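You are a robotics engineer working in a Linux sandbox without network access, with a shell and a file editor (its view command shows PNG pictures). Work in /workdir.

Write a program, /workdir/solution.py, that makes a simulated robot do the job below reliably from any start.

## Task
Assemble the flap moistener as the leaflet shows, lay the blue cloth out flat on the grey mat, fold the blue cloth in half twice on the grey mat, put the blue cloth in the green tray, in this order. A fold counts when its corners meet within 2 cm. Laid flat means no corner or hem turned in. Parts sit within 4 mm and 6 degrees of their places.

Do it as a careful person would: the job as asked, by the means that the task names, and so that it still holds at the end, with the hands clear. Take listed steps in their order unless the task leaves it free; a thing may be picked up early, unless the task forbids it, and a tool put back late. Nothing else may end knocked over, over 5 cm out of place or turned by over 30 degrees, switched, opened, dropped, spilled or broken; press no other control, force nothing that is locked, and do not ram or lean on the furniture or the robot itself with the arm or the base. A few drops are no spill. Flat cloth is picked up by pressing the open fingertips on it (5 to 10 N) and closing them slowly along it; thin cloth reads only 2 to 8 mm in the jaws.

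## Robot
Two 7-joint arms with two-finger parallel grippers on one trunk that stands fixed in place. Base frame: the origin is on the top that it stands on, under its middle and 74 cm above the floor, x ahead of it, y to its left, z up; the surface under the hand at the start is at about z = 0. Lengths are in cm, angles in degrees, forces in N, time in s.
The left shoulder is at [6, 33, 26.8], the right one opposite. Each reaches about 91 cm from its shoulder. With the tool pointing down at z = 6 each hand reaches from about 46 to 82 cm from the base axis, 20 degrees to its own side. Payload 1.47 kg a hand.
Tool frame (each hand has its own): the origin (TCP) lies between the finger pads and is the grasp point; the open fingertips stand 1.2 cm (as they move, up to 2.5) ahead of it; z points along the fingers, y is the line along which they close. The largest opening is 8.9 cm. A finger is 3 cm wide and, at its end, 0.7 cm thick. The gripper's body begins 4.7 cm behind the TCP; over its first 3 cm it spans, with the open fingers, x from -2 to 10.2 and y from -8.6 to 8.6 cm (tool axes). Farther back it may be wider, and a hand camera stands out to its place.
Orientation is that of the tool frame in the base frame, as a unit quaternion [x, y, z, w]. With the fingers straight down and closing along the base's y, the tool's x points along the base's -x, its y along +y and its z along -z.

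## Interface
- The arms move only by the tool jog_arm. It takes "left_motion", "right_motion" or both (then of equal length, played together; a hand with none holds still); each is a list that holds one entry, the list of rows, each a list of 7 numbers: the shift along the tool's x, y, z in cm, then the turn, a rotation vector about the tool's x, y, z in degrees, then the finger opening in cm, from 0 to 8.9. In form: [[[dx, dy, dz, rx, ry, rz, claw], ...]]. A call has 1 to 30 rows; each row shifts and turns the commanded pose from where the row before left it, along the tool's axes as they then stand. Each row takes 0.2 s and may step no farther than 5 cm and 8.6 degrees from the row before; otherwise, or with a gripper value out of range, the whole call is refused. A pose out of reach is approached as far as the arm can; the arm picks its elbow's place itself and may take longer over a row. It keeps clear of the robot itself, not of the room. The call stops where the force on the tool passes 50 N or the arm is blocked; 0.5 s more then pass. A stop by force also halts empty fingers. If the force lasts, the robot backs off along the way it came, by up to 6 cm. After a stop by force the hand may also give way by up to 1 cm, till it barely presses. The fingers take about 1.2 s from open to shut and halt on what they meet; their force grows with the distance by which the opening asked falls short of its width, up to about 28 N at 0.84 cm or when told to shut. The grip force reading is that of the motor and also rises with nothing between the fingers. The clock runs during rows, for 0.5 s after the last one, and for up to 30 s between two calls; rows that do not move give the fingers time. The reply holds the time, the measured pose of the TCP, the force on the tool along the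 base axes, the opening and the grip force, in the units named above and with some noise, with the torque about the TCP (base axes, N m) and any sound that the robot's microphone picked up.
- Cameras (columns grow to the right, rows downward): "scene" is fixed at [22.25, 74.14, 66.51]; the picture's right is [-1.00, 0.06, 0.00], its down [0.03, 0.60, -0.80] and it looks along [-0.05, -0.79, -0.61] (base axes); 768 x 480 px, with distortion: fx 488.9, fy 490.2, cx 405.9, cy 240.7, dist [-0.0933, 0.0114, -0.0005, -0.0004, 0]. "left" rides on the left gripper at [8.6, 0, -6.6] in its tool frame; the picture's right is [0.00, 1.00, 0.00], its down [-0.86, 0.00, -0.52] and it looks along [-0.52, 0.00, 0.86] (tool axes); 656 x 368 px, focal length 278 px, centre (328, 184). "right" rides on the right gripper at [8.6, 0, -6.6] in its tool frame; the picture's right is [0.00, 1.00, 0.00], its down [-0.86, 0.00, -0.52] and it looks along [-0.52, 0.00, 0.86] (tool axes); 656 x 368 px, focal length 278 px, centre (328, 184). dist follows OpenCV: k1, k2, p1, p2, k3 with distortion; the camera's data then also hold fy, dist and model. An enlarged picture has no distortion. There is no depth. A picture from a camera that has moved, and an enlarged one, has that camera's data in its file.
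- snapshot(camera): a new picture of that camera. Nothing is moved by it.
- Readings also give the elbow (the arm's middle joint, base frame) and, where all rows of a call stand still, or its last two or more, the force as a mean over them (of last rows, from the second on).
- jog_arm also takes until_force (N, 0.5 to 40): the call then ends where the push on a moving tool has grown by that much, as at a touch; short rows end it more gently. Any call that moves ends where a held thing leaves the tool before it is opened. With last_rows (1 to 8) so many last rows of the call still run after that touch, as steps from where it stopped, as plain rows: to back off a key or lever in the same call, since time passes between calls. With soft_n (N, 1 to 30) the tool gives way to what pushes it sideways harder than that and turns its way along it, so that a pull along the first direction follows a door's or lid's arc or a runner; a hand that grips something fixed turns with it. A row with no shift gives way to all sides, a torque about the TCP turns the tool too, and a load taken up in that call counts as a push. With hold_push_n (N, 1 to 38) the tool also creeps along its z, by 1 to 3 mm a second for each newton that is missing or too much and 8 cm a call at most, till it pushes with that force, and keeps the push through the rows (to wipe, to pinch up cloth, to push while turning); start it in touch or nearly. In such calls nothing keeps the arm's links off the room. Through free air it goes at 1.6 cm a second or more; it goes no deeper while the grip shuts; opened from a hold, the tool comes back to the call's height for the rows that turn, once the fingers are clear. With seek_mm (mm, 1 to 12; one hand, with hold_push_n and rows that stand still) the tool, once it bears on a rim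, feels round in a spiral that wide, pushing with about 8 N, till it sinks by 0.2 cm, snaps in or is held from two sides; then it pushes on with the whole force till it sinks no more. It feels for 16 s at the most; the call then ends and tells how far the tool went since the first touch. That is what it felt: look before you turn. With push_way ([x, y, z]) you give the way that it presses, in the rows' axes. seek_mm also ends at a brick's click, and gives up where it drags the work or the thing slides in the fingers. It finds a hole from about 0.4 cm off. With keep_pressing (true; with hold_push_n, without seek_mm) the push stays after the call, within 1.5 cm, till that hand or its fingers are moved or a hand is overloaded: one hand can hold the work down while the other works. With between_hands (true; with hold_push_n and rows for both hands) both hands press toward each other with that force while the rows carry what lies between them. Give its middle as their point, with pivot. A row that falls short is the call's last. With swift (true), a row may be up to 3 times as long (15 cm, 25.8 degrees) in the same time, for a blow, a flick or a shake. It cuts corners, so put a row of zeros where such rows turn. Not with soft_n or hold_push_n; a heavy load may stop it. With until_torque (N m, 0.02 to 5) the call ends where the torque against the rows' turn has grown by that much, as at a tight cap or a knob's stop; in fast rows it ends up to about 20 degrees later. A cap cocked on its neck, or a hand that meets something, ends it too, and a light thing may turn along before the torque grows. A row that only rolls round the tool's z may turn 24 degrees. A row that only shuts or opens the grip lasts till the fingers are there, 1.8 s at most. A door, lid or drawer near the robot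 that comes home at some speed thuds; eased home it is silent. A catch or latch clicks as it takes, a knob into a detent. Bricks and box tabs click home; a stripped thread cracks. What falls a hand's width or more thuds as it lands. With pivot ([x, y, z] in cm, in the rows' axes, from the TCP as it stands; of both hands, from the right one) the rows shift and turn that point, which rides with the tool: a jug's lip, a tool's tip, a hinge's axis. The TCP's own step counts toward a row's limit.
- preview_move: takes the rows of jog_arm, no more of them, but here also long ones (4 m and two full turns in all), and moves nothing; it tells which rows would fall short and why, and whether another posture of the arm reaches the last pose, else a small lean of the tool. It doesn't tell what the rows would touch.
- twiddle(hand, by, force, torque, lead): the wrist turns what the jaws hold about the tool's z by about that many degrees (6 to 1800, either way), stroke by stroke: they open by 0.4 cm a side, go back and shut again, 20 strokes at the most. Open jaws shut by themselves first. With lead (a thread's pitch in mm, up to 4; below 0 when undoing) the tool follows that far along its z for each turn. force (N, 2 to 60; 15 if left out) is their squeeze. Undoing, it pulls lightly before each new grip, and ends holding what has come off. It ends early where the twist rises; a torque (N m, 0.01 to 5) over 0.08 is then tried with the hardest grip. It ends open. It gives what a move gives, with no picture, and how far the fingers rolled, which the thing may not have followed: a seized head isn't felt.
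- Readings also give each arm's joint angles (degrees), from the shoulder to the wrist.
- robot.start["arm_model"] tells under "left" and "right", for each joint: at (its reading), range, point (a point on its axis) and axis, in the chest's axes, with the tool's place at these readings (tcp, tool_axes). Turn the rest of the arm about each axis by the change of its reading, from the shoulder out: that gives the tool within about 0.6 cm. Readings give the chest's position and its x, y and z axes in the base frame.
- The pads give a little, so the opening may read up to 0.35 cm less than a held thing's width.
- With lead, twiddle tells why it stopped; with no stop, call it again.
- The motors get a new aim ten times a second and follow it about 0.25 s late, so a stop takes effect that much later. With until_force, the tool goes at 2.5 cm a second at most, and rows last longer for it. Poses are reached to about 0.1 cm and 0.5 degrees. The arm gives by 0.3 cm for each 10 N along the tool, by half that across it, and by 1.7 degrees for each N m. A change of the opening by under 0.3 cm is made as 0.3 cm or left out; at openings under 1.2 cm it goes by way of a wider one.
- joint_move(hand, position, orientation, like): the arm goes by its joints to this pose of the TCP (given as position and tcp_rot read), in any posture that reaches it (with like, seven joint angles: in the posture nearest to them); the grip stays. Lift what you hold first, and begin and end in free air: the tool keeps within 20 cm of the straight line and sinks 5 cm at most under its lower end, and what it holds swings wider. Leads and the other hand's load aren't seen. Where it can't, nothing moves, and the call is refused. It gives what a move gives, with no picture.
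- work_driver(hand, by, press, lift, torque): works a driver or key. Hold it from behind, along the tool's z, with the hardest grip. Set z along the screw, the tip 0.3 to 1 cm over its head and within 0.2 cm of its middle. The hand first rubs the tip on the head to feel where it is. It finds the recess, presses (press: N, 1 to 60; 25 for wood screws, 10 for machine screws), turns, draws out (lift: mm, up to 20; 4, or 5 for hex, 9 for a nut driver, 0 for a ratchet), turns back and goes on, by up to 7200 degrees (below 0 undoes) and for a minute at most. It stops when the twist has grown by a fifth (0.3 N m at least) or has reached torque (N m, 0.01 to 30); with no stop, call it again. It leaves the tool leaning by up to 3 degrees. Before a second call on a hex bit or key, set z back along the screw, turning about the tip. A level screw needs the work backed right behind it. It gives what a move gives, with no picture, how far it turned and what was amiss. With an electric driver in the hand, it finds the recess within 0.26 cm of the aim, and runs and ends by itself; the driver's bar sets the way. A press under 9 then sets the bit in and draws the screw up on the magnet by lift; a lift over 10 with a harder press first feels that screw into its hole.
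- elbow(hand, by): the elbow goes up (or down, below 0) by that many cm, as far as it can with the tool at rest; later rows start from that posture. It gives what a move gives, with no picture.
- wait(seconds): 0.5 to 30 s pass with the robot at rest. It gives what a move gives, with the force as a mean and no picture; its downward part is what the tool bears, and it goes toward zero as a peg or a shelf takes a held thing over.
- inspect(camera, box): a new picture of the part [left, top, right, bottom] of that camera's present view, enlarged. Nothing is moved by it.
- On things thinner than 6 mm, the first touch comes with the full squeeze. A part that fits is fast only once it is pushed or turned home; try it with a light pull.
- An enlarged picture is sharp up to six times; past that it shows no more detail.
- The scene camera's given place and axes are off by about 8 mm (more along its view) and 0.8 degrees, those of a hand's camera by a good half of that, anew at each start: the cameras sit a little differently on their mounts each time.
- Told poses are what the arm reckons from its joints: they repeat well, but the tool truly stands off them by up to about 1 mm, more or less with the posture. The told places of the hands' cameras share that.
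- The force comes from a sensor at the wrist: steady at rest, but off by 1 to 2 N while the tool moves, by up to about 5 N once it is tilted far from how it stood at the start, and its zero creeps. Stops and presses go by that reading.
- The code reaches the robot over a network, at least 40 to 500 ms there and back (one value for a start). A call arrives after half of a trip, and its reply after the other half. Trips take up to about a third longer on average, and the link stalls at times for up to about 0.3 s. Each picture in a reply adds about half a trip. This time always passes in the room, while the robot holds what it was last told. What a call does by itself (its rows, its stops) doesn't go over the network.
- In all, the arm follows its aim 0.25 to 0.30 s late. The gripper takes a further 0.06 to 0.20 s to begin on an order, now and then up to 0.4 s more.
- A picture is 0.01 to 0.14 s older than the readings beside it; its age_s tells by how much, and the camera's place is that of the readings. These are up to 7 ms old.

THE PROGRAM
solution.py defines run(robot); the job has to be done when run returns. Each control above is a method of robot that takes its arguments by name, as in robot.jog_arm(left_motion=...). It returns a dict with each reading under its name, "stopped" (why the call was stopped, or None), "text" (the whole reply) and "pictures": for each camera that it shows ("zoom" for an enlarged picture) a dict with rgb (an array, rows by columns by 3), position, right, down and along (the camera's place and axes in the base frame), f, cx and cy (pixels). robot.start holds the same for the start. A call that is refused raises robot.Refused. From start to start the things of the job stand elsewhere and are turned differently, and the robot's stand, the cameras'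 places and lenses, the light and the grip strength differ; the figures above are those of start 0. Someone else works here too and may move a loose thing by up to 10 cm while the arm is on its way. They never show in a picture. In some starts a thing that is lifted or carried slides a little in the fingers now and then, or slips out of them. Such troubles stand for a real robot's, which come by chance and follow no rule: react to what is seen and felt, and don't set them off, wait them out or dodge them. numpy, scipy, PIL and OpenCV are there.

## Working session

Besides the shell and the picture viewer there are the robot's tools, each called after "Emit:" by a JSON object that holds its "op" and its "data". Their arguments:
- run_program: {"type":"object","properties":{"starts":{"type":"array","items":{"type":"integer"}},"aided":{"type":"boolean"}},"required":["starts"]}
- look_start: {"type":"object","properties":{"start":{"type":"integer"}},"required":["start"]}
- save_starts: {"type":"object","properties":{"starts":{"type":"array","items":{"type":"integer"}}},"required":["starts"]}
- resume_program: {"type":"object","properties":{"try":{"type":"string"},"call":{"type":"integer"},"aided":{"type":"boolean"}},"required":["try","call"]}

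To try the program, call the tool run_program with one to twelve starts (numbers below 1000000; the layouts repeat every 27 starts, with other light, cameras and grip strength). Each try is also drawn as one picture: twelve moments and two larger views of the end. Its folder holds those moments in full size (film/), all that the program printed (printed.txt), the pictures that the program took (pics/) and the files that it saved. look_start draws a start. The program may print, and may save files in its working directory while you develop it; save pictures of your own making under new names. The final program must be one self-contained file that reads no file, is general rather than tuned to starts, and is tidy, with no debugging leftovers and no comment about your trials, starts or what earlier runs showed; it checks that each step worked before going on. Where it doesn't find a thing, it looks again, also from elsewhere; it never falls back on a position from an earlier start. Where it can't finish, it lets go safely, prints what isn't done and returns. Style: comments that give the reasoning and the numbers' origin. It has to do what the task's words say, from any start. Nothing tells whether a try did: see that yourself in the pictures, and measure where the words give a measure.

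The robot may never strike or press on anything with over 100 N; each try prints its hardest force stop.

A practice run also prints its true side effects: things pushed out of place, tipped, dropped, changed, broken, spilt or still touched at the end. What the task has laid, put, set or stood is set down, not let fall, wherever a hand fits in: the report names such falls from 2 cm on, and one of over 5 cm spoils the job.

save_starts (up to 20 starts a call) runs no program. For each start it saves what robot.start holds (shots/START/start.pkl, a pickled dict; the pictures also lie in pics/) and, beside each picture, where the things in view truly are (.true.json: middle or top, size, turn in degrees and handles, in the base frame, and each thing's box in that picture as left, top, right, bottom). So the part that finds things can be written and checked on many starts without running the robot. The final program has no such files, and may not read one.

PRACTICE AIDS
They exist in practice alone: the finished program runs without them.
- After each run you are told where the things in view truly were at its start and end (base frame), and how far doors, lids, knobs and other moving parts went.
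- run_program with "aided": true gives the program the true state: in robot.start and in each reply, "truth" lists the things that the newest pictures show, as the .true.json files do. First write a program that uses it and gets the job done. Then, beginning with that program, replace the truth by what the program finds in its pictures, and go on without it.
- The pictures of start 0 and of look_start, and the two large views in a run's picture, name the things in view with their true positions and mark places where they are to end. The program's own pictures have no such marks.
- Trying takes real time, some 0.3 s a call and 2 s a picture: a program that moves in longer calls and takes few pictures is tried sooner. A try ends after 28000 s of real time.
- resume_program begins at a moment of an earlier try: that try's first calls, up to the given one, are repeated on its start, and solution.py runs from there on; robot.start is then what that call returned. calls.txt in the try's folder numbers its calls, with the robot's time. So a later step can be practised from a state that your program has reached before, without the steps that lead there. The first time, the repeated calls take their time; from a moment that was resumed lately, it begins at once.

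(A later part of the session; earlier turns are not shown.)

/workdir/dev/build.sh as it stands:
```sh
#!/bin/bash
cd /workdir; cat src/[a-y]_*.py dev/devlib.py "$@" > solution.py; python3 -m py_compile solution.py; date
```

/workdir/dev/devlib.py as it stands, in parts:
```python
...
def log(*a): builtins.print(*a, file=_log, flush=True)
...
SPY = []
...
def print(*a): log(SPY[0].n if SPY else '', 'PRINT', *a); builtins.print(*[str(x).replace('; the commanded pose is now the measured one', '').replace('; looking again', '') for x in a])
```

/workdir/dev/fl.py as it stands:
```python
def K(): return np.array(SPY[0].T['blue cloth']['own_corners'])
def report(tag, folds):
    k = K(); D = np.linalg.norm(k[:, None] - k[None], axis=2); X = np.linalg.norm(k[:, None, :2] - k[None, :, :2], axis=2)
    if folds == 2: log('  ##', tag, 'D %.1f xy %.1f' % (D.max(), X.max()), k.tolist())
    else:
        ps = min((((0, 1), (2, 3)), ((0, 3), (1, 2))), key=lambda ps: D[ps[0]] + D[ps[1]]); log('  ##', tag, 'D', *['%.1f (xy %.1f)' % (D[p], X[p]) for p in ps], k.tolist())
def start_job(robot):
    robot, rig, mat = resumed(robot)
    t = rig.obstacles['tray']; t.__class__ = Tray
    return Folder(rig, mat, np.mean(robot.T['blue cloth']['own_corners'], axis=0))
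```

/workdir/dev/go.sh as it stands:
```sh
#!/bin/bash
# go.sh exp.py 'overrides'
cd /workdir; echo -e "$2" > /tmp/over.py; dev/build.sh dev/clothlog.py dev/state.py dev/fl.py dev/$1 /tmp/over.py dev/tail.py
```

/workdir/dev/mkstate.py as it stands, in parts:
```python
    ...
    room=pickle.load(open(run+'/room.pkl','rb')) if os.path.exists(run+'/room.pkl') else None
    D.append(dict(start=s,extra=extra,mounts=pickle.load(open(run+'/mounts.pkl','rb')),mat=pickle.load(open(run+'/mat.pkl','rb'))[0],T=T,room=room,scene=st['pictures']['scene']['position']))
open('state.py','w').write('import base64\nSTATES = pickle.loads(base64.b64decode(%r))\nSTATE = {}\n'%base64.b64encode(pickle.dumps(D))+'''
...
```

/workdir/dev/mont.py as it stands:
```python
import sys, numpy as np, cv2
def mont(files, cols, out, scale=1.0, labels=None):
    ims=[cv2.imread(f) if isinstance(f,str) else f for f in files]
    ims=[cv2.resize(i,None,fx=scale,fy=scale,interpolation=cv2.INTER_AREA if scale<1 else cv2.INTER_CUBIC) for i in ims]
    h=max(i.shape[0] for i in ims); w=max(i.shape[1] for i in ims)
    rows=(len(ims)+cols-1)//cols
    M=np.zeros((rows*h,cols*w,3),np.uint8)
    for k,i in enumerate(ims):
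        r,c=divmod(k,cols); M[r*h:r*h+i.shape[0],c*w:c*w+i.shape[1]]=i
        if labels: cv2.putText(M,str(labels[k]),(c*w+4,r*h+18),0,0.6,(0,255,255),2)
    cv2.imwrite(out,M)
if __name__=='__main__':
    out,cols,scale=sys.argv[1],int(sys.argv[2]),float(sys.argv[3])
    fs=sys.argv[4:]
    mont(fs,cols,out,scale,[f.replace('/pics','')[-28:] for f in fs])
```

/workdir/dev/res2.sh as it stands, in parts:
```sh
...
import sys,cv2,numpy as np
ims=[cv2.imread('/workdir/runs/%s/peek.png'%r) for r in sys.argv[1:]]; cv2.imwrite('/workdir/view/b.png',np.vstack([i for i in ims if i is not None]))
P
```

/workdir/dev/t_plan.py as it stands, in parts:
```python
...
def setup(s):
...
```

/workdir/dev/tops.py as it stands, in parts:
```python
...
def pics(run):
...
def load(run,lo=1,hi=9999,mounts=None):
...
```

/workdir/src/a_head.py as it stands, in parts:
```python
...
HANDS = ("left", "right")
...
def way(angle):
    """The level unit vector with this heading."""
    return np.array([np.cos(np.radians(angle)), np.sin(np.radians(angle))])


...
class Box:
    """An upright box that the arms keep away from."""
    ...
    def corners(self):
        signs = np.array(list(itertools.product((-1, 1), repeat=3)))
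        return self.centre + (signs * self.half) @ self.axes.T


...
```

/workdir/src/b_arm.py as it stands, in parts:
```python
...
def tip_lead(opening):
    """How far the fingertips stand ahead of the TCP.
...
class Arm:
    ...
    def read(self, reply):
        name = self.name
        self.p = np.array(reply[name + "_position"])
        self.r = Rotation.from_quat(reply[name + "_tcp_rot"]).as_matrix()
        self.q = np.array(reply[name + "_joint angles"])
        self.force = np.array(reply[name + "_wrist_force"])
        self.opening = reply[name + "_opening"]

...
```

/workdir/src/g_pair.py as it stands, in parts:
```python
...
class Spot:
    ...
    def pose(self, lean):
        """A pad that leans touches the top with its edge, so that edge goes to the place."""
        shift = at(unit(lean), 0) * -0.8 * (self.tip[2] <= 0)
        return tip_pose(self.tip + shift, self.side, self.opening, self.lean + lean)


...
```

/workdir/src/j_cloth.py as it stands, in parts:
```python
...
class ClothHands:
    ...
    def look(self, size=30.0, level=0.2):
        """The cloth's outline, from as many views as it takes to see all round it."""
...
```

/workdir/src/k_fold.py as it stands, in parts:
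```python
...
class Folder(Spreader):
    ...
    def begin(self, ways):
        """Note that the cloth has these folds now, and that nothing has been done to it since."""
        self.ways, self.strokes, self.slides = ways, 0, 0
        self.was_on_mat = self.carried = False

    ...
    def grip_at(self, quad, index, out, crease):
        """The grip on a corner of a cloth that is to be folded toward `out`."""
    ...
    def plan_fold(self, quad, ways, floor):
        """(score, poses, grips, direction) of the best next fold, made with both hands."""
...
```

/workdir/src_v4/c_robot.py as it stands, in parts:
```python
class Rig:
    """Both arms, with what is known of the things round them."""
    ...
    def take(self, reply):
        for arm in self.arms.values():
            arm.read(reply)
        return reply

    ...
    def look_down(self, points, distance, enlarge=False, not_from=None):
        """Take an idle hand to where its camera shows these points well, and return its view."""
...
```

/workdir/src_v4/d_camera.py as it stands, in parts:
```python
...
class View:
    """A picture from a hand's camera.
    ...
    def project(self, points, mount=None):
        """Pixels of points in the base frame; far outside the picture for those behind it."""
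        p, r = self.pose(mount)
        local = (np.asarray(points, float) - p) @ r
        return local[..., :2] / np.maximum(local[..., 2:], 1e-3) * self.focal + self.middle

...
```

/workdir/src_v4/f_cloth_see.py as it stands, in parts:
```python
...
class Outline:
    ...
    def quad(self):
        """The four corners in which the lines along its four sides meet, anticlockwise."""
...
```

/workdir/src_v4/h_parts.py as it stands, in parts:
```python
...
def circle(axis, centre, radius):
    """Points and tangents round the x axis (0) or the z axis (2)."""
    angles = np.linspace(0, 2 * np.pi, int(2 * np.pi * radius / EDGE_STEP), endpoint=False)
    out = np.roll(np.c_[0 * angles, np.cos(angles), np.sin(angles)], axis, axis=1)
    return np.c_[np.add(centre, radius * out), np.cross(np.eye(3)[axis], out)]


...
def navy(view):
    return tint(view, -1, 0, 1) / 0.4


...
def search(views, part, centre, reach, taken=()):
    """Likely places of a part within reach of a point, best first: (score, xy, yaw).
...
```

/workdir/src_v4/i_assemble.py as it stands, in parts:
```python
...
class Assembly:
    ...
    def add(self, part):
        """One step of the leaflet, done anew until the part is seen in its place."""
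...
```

```bash
cd /workdir/dev; R=$(ls ../runs | tail -1); cut -c1-190 ../runs/$R/log.txt | grep -v "truth\|release"; H=17 python3 outs.py 6 0.8 $R
```

```text
5 look area 1.01 long 41 sides [28.8  28.24 28.62 28.44] cut [0.5  0.18 0.54 0.61] over 1.0 hems [0.1, 0.15, np.float64(0.18)] 
plan 0.9634831460674158 [0.04 1.  ]
14 pinched left +0.0 [43.34  3.81  0.13] o 0.23 f [ 0.1 -1.4  6.9] 
15 pinched right +0.0 [18.57  4.16  0.17] o 0.20 f [-0.6 -1.8  6.8] 
26 look area 0.51 long 32 sides [14.53 28.84 14.03 28.53] cut [0.2  0.39 0.41 0.27] over 1.7 hems [0.1, 0.17] 
  ## fold1 D 0.9 (xy 0.6) 1.7 (xy 1.3) [[18.8, 29.6, 0.1], [46.8, 30.1, 0.1], [45.5, 30.2, 1.2], [18.3, 29.9, 0.8]]
43 look area 0.50 long 32 sides [14.42 28.4  14.16 28.59] cut [0.29 0.35 0.24 0.37] over 1.5 hems [0.08, 0.12] 
  ## stroked D 0.8 (xy 0.6) 1.6 (xy 1.0) [[18.9, 29.3, 0.1], [46.9, 30.1, 0.1], [45.9, 30.2, 1.3], [18.4, 29.7, 0.5]]
plan 0.4615384615384617 [-1.   -0.02]
51 pinched left +0.0 [44.55 27.71  0.21] o 0.32 f [0.8 0.5 7.3] 
52 pinched right +0.0 [44.42 18.99  0.6 ] o 0.43 f [ 1.9 -0.2  6.5] 
59 look area 0.27 long 21 sides [14.32 14.83 14.42 16.2 ] cut [0.61 0.52 0.12 0.52] over -4.2 hems [1.69, np.float64(1.82), np.float64(2.03)] 
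  ## fold2 D 3.6 xy 3.6 [[19.0, 29.0, 0.1], [16.8, 27.9, 1.5], [15.4, 28.7, 0.1], [18.4, 29.4, 0.1]]
61 look area 0.27 long 21 sides [14.36 14.77 14.37 16.2 ] cut [0.65 0.53 0.11 0.5 ] over -4.2 hems [1.68, np.float64(1.82), np.float64(2.03)] 
  ## stroked D 3.6 xy 3.6 [[19.0, 29.0, 0.1], [16.8, 27.9, 1.5], [15.4, 28.7, 0.1], [18.4, 29.4, 0.1]]
```

View /workdir/view/a.png

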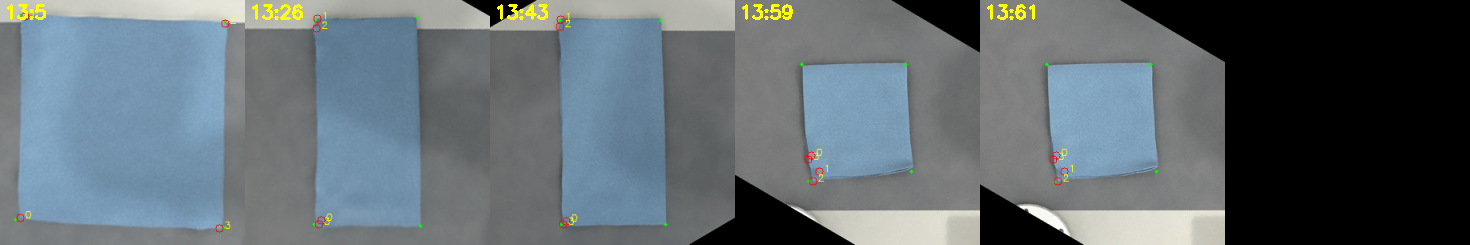

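```bash
cd /workdir/dev; R=$(ls ../runs | tail -1); awk '$1>=46 && $1<=58' ../runs/$R/spy.txt | cut -c1-330; python3 - <<'EOF'
from t_plan import *
import pickle
rig,T,mat,job=setup(13); job.TILT=0
q=np.array([[18.5,29.7],[18.5,15.3],[46.9,15.8],[46.9,30.1]]); del rig.obstacles['moistener foot']
job.begin([way(90)]); o=way(180); gr=[job.grip_at(q,k,o,way(-90)) for k in range(4)]
sc,poses,g,out=job.plan_fold(q,job.ways,-1.5); print(sc,out)
for p in poses: print(*['%s tip %s z %s'%(a.name[0],x[0]+x[1][:,2]*tip_lead(x[2]),x[1][:,2].round(2).tolist()) for a,x in p.items()])
EOF
```

```text
46 120 526.8 jog_arm {} R19 p[46.19, 17.18, 11.67] f[0.2, 0.1, 0.4] o4.19 q[56, 31, -8, 97, 25, 39, 119]
47 122 529.0 jog_arm {} L3 p[46.19, 29.64, 4.72] f[0.1, -0.5, 0.2] o5.44 q[-15, 8, 18, 141, -1, 32, 140] R3 p[46.36, 17.91, 5.23] f[0.1, 0.2, 0.0] o4.19 q[52, 40, -5, 93, 29, 38, 115]
48 125 531.7 jog_arm {'until_force': 3} L11 p[46.3, 29.63, 2.34] f[0.2, -0.6, 0.7] o5.44 q[-14, 12, 17, 141, -3, 28, 141] stopped in row 10 (left hand): the force on the tool changed by as much as was asked; the commanded pose now lies on the row's line, as far along as the tool got
49 131 534.5 jog_arm {'until_force': 3} R11 p[46.36, 17.98, 2.85] f[-0.1, 0.2, 0.7] o4.19 q[52, 42, -4, 93, 29, 36, 114] stopped in row 10 (right hand): the force on the tool changed by as much as was asked; the commanded pose now lies on the row's line, as far along as the tool got
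50 132  snapshot {'camera': 'right'}
51 145 539.5 jog_arm {'hold_push_n': 7} L18 p[44.62, 27.8, 2.65] f[0.8, 0.5, 7.3] o0.32 q[-12, 9, 18, 144, -1, 27, 143]
52 160 543.1 jog_arm {'hold_push_n': 7} R14 p[44.54, 18.22, 2.93] f[1.9, -0.2, 6.5] o0.43 q[53, 40, -4, 96, 30, 33, 115]
53 181 548.0 jog_arm {} L20 p[21.21, 28.01, 4.62] f[1.3, -5.1, -0.1] o0.36 q[-1, -22, -2, 173, 21, 52, 25] R20 p[20.45, 16.59, 4.41] f[-1.1, 3.9, 0.6] o0.43 q[78, 19, -3, 132, 27, 11, 138]
54 190 551.1 jog_arm {} L6 p[21.21, 28.13, 4.28] f[0.0, -0.7, 0.3] o1.51 q[-1, -21, -2, 173, 22, 52, 25] R6 p[20.52, 16.37, 3.96] f[0.1, 0.0, 0.0] o1.51 q[79, 20, -3, 132, 26, 11, 138]
55 196 552.7 jog_arm {} L4 p[21.14, 28.21, 7.69] f[0.1, -1.6, 0.2] o1.51 q[-3, -30, -2, 172, 18, 62, 28] R4 p[21.18, 16.38, 7.63] f[0.2, 0.2, -0.4] o1.51 q[65, 16, 2, 126, 37, 30, 125]
56 199 554.2 jog_arm {} L3 p[20.98, 27.32, 11.73] f[-0.2, -0.6, -0.2] o1.51 q[2, -49, 14, 171, 14, 71, 50] R3 p[20.63, 15.83, 11.51] f[-0.2, 0.2, -0.9] o1.51 q[65, 7, 12, 138, 59, 5, 107]
57 203 559.3 jog_arm {} R20 p[34.08, -4.68, 35.6] f[0.1, 0.1, 0.0] o1.51 q[51, -14, -5, 111, -1, 84, 1]
58 206 562.6 jog_arm {} L12 p[20.92, 25.14, 36.14] f[-0.3, -0.9, 0.0] o8.87 q[27, -83, 0, 150, 0, 89, -2]
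0.4615384615384617 [-1. -0.]
l tip [46.3 29.5  9.8] z [-0.0, -0.24, -0.97] r tip [46.2 17.6  9.5] z [0.0, 0.31, -0.95]
l tip [46.3 29.5  0.2] z [-0.04, -0.04, -1.0] r tip [46.2 18.4  0.6] z [-0.07, 0.31, -0.95]
l tip [43.4 27.5  4.1] z [-0.17, -0.17, -0.97] r tip [43.2 17.5  4.4] z [0.0, 0.31, -0.95]
l tip [39.2 27.5  8.9] z [-0.17, -0.17, -0.97] r tip [39.  17.5  9. ] z [0.0, 0.31, -0.95]
l tip [33.1 27.5 11.3] z [-0.0, -0.24, -0.97] r tip [33.  17.4 11.4] z [-0.24, 0.31, -0.92]
l tip [27.4 27.4  9.7] z [-0.0, -0.24, -0.97] r tip [27.5 17.3  9.8] z [-0.24, 0.31, -0.92]
l tip [22.7 27.4  5.3] z [-0.17, -0.17, -0.97] r tip [22.8 17.2  5.5] z [-0.24, 0.31, -0.92]
l tip [20.8 27.4  2.7] z [-0.33, -0.33, -0.88] r tip [21.  17.1  2.5] z [0.0, 0.31, -0.95]
l tip [20.8 27.4  2.3] z [-0.33, -0.33, -0.88] r tip [21.  17.1  2.1] z [0.0, 0.31, -0.95]
l tip [20.8 27.4  5.7] z [-0.33, -0.33, -0.88] r tip [21.  17.1  5.8] z [-0.24, 0.31, -0.92]
l tip [20.8 27.4  9.5] z [-0.24, 0.0, -0.97] r tip [21.  17.1  9.8] z [0.0, 0.53, -0.85]
```

```bash
cd /workdir/runs; for r in 02[7-9]* 03* 04* 051* 054*; do grep -h -A1 "look truth" $r/log.txt 2>/dev/null | python3 -c "
import sys,re,numpy as np
L=sys.stdin.read().split('\n')
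for a,b in zip(L,L[1:]):
    m=re.search(r'(\d+) look truth (\[\[.*\]\]) ([\d.]+) ([\d.]+)',a); n=re.search(r'area ([\d.]+).*sides \[([^\]]*)\]',b)
    if m and n:
        k=np.array(eval(m[2])); s=np.array(n[2].split(),float); D=np.linalg.norm(k[:,None,:2]-k[None,:,:2],axis=2); ar=float(n[1])
        if .47<ar<.58 and s.min()<16.5 and s.max()>27.5 and np.sort(s)[1]<17.5:
            ps=min((((0,1),(2,3)),((0,3),(1,2))),key=lambda ps:D[ps[0]]+D[ps[1]]); print('$r'[:3],m[1],'H',np.round([D[p] for p in ps],1),'top',m[4],np.round(np.sort(s)[:2],1))
        elif .22<ar<.31 and s.max()<17.5 and s.min()>13: print('$r'[:3],m[1],'Q',round(D.max(),1),'top',m[4],np.round(s,1))
"; done | awk '!s[$3 $4 $5 $6 $7]++' | paste - - | column -t -s$'\t'
```

```text
bash: column: command not found
```

```bash
cd /workdir/runs; cat > ../dev/gaps.py <<'EOF'
import sys,re,numpy as np
seen=set()
for r in sys.argv[1:]:
    try: L=open(r+'/log.txt').read().split('\n')
    except: continue
    for a,b in zip(L,L[1:]):
        m=re.search(r'(\d+) look truth (\[\[.*\]\]) ([\d.]+) ([\d.]+)',a); n=re.search(r'area ([\d.]+).*sides \[([^\]]*)\]',b)
        if m and n and m[2] not in seen:
            seen.add(m[2]); k=np.array(eval(m[2])); s=np.array(n[2].split(),float); D=np.linalg.norm(k[:,None,:2]-k[None,:,:2],axis=2); ar=float(n[1])
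            if .47<ar<.58 and s.min()<16.5 and s.max()>27.5 and np.sort(s)[1]<17.5:
                ps=min((((0,1),(2,3)),((0,3),(1,2))),key=lambda ps:D[ps[0]]+D[ps[1]]); print(r[:3],m[1],'H',np.round([D[p] for p in ps],1),'top',m[4],np.round(np.sort(s)[:2],1))
            elif .22<ar<.31 and s.max()<17.5 and s.min()>13: print(r[:3],m[1],'Q',round(D.max(),1),'top',m[4],np.round(s,1))
EOF
python3 ../dev/gaps.py 02[7-9]* 03* 04* 051* 054* | paste - - 
```

```text
027 178 H [2.4 3.4] top 1.7 [13.8 14.9]	027 193 H [2.4 2.9] top 1.5 [13.8 15. ]
027 146 H [2.6 2.8] top 2.4 [14.1 14.4]	027 156 H [2.6 1. ] top 2.1 [14.1 14.4]
028 21 H [1.1 6.9] top 1.9 [14.  14.4]	028 32 Q 7.2 top 2.8 [14.  14.7 14.5 14.4]
030 23 H [1.5 1.7] top 1.6 [14.1 14.8]	030 37 Q 3.4 top 2.8 [15.2 14.6 14.9 14.6]
032 52 H [2.5 1.4] top 2.5 [12.7 14.9]	032 77 Q 3.4 top 3.5 [13.1 14.9 13.9 14.7]
033 33 H [0.7 1.8] top 1.4 [13.9 14.2]	033 53 Q 2.2 top 3.7 [15.3 14.5 14.6 15.6]
034 21 H [1.6 1.3] top 1.6 [14.2 14.5]	034 32 Q 10.7 top 2.7 [14.  15.7 14.7 14.2]
037 33 H [0.7 1.2] top 1.3 [14.1 14.4]	037 47 Q 2.5 top 4.5 [14.9 14.1 15.  14. ]
038 35 H [0.9 0.9] top 1.5 [13.8 14.4]	038 52 H [1.  0.8] top 1.5 [13.9 14.6]
038 64 Q 1.9 top 3.8 [14.4 14.6 13.6 13.9]	038 72 Q 1.6 top 3.8 [14.3 14.7 13.7 14.5]
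040 31 H [0.6 0.4] top 1.5 [13.9 14.4]	040 46 Q 2.4 top 2.3 [13.9 13.9 14.5 14.7]
041 31 H [1.6 0.8] top 1.5 [14.  14.3]	041 49 Q 4.4 top 2.3 [14.6 16.  14.4 14.6]
041 59 Q 4.5 top 2.3 [14.6 16.3 14.4 14.6]	042 31 H [0.1 1.1] top 1.6 [14.5 14.5]
042 48 Q 18.9 top 3.9 [14.1 16.5 15.8 15.3]	042 57 Q 19.0 top 3.9 [14.  16.5 15.8 15.2]
046 19 Q 2.6 top 2.5 [14.4 14.5 14.2 14.7]	046 27 Q 1.0 top 2.4 [14.5 14.3 14.3 14.8]
047 14 Q 0.8 top 2.3 [14.  14.  14.4 14.7]	049 28 H [2.  0.7] top 1.5 [14.  14.5]
049 38 H [2.1 0.8] top 1.6 [14.3 14.7]	049 48 H [2.1 0.8] top 1.5 [14.2 14.7]
049 58 H [2.1 0.8] top 1.5 [14.  14.6]	049 67 H [2.1 0.7] top 1.5 [14.1 14.7]
051 14 H [2.1 0.8] top 1.5 [13.8 14.8]	051 25 H [2.2 0.8] top 1.5 [14.  15.1]
051 33 H [2.1 0.7] top 1.5 [14.1 14.8]	051 50 Q 3.4 top 2.4 [14.8 15.2 14.7 14.7]
051 60 Q 3.6 top 2.3 [14.9 14.9 15.4 14.6]	054 26 H [0.6 1.3] top 1.4 [14.  14.5]
054 43 H [0.6 1. ] top 1.3 [14.2 14.4]	054 59 Q 3.6 top 1.7 [14.3 14.8 14.4 16.2]
```

```bash
cd /workdir/dev; cat > exp25.py <<'EOF'
def closeups(job, c, tag):
    for dist_, in ((18,),):
        for k in range(2):
            v = job.rig.look_down(Box(c, 0, 7, 7, 1).corners(), dist_, True, None if k == 0 else v.pose()[0])
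            log(SPY[0].n, 'closeup', tag, v.pose()[0])
def run(robot):
    job = start_job(robot); outline = job.look(26, 0.4); report('start', 1)
    q = outline.quad()
    for c in sorted(q, key=lambda c: -c[0])[:2]: closeups(job, c, c)
EOF
./go.sh exp25.py ''; cat tops.py | head -40
```

```text
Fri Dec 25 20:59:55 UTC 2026
# ortho views of the cloth in the top pictures of runs: tops.py run...
import sys,os,pickle; sys.path.insert(0,'/workdir/dev')
from mont import mont
src=''.join(open('/workdir/src/'+f).read() for f in sorted(os.listdir('/workdir/src')) if f.endswith('.py')); exec(src)
def pics(run):
    f=open(run+'/pics.pkl','rb')
    while True:
        try: d=pickle.load(f)
        except EOFError: return
        d['pic']['rgb']=cv2.imdecode(d['pic']['png'],1)[...,::-1]
        d['T']={}
        for x in d['truth'] or []: d['T'].setdefault(x['name'],{}).update(x)
        yield d
class _R: pass
def load(run,lo=1,hi=9999,mounts=None):
    rb=_R(); rb.start=pickle.load(open('/workdir/shots/1/start.pkl','rb')); rig=Rig(rb); out=[]; T={}
    if mounts is not None:
        for h in HANDS: rig.arms[h].mount[:]=mounts[h]
    for d in pics(run):
        for k,x in d['T'].items(): T.setdefault(k,{}).update(x)
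        if d['tag'] not in HANDS or not lo<=d['n']<=hi: continue
        rig.take(d['read'])
        v=View(d['pic'],rig.arms[d['tag']],np.vstack([MAST]+[a.spheres(a.q,a.opening)[0] for a in rig.arms.values()])); v.n=d['n']; v.T=d['T']; v.TT={k:dict(x) for k,x in T.items()}; v.read=d['read']; out.append(v)
    return rig,out,T
def ortho(v,c,half=22,s=7,z=0.2):
    g=(np.arange(2*half*s)+0.5)/s-half; P=np.stack([c[0]-g[:,None]+0*g[None],c[1]-g[None]+0*g[:,None],np.full((len(g),len(g)),z)],-1)
    u=v.project(P).astype(np.float32); im=cv2.remap(np.ascontiguousarray(v.rgb[...,::-1]),u[...,0],u[...,1],cv2.INTER_CUBIC)
    return im,lambda p:(int((c[1]-p[1]+half)*s),int((c[0]-p[0]+half)*s))
if __name__=='__main__0':
    ims=[];lab=[]
    for run in sys.argv[2:]:
        for d in pics(run):
            v=View(d['pic']); t=d['T'].get('blue cloth')
            if d['n'] and t and t["top_z"]<14 and v.told_r[2,2]<-0.96 and v.told_p[2]>45 and d['cam']!='scene':
                im,P=ortho(v,t['centre'])
                for i,c in enumerate(t['own_corners']): cv2.circle(im,P(c),7,(0,0,255),1); cv2.putText(im,str(i),(P(c)[0]+7,P(c)[1]),0,0.45,(0,255,255),1)
                ims.append(im);lab.append('%s:%d %.2f'%(run.split('start')[1],d['n'],t['lies_open']))
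    mont(ims,int(sys.argv[1]),'/workdir/view/a.png',1,lab)
```

Emit:
{"op": "resume_program", "data": {"try": "049_start13", "call": 229, "aided": true}}

```text
start 13: the program ran to its end; ended at 577 s after 15 calls; force stops 0; side effects: none; picture: runs/055_start13/film.png
truly, at the start (base frame, cm): moistener foot middle [11.2, -6.9, 0.8], turned -97.0 degrees; blue well middle [21.1, -21.2, 2.6], turned -96.0 degrees; felt wick middle [6.6, -19.4, 0.9], turned 94.0 degrees; white roller middle [28.4, -27.7, 2.2], turned -5.0 degrees; steel collar middle [36.2, -7.3, 0.6], turned 14.0 degrees; blue cloth middle [25.8, 22.7, 2.3], its own corners [[21.4, 24.4, 0.4], [24.5, 12.3, 0.2], [22.0, 21.9, 4.5], [22.3, 32.1, 0.1]], 22% lying open; grey mat top [28.3, 19.0, 0.0], turned -90.0 degrees; green tray top [34.4, -45.7, 0.4], turned -90.0 degrees; green tray middle [34.4, -45.7, 1.1], turned -90.0 degrees; roller chock middle [28.6, -27.7, 0.6], turned -96.0 degrees; moistener leaflet middle [63.9, -14.8, 13.3], turned -88.0 degrees
truly, at the end (base frame, cm): moistener foot middle [11.2, -6.9, 0.8], turned -97.0 degrees; blue well middle [21.1, -21.2, 2.6], turned -96.0 degrees; felt wick middle [6.6, -19.4, 0.9], turned 94.0 degrees; white roller middle [28.4, -27.7, 2.2], turned -5.0 degrees; steel collar middle [36.2, -7.3, 0.6], turned 14.0 degrees; blue cloth middle [37.4, 11.7, 0.2], its own corners [[43.1, 25.8, 0.7], [45.1, 25.2, 0.1], [44.1, -2.6, 0.1], [44.2, -1.9, 0.8]], 51% lying open; grey mat top [28.3, 19.0, 0.0], turned -90.0 degrees; green tray top [34.4, -45.7, 0.4], turned -90.0 degrees; moistener leaflet middle [63.9, -14.8, 13.3], turned -88.0 degrees; roller chock middle [28.6, -27.7, 0.6], turned -96.0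 degrees; green tray middle [34.4, -45.7, 1.1], turned -90.0 degrees
```

```bash
cd /workdir/dev; R=$(ls ../runs | tail -1); cut -c1-190 ../runs/$R/log.txt | grep -v "release"; cat > raw.py <<'EOF'
from tops import *
# raw.py cols scale run n,n,.. : pictures as taken, contrast raised, with true corners
run='/workdir/runs/'+[d for d in sorted(os.listdir('/workdir/runs')) if d.startswith(sys.argv[3])][-1]; ns=sys.argv[4].split(',') if len(sys.argv)>4 else None
rb=type('R',(),{})(); rb.start=pickle.load(open('/workdir/shots/1/start.pkl','rb')); rig=Rig(rb); M=pickle.load(open(run+'/mounts.pkl','rb')); ims=[];lab=[]; K=None
for d in pics(run):
    for t in d['truth'] or []:
        if t['name']=='blue cloth': K=t['own_corners']
    h=d['tag']
    if h in HANDS and (ns is None or str(d['n']) in ns):
        rig.take(d['read']); rig.arms[h].mount[:]=M[h]; v=View(d['pic'],rig.arms[h],[]); im=np.ascontiguousarray(v.rgb[...,::-1])
        g=im[navy(v)>0.8].astype(float); im=np.clip((im-g.mean(0))*2+140,0,255).astype(np.uint8)
        for i,k in enumerate(K or []): u=v.project(np.array(k)).astype(int).tolist(); cv2.circle(im,u,3,(0,0,255),1); cv2.putText(im,str(i),(u[0]+5,u[1]),0,0.4,(0,255,255),1)
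        ims.append(im); lab.append(str(d['n']))
mont(ims,int(sys.argv[1]),'/workdir/view/a.png',float(sys.argv[2]),lab)
EOF
python3 raw.py 3 0.7 055
```

```text
6 look truth [[43.1, 25.8, 0.7], [45.1, 25.2, 0.1], [44.1, -2.6, 0.1], [44.2, -1.9, 0.8]] 0.51 1.5
6 look area 0.52 long 32 sides [14.35 29.02 14.52 28.9 ] cut [ 0.28  0.28  1.07 -0.1 ] over -0.2 hems [0.05, np.float64(0.32)] 
  ## start D 2.2 (xy 2.1) 1.0 (xy 0.7) [[43.1, 25.8, 0.7], [45.1, 25.2, 0.1], [44.1, -2.6, 0.1], [44.2, -1.9, 0.8]]
8 closeup [45.09 26.48] [45.2  26.61 19.56]
10 closeup [45.09 26.48] [45.45 18.81 17.92]
12 closeup [44.33 -2.52] [44.63 -2.24 19.49]
15 closeup [44.33 -2.52] [48.49 -8.94 17.98]
```

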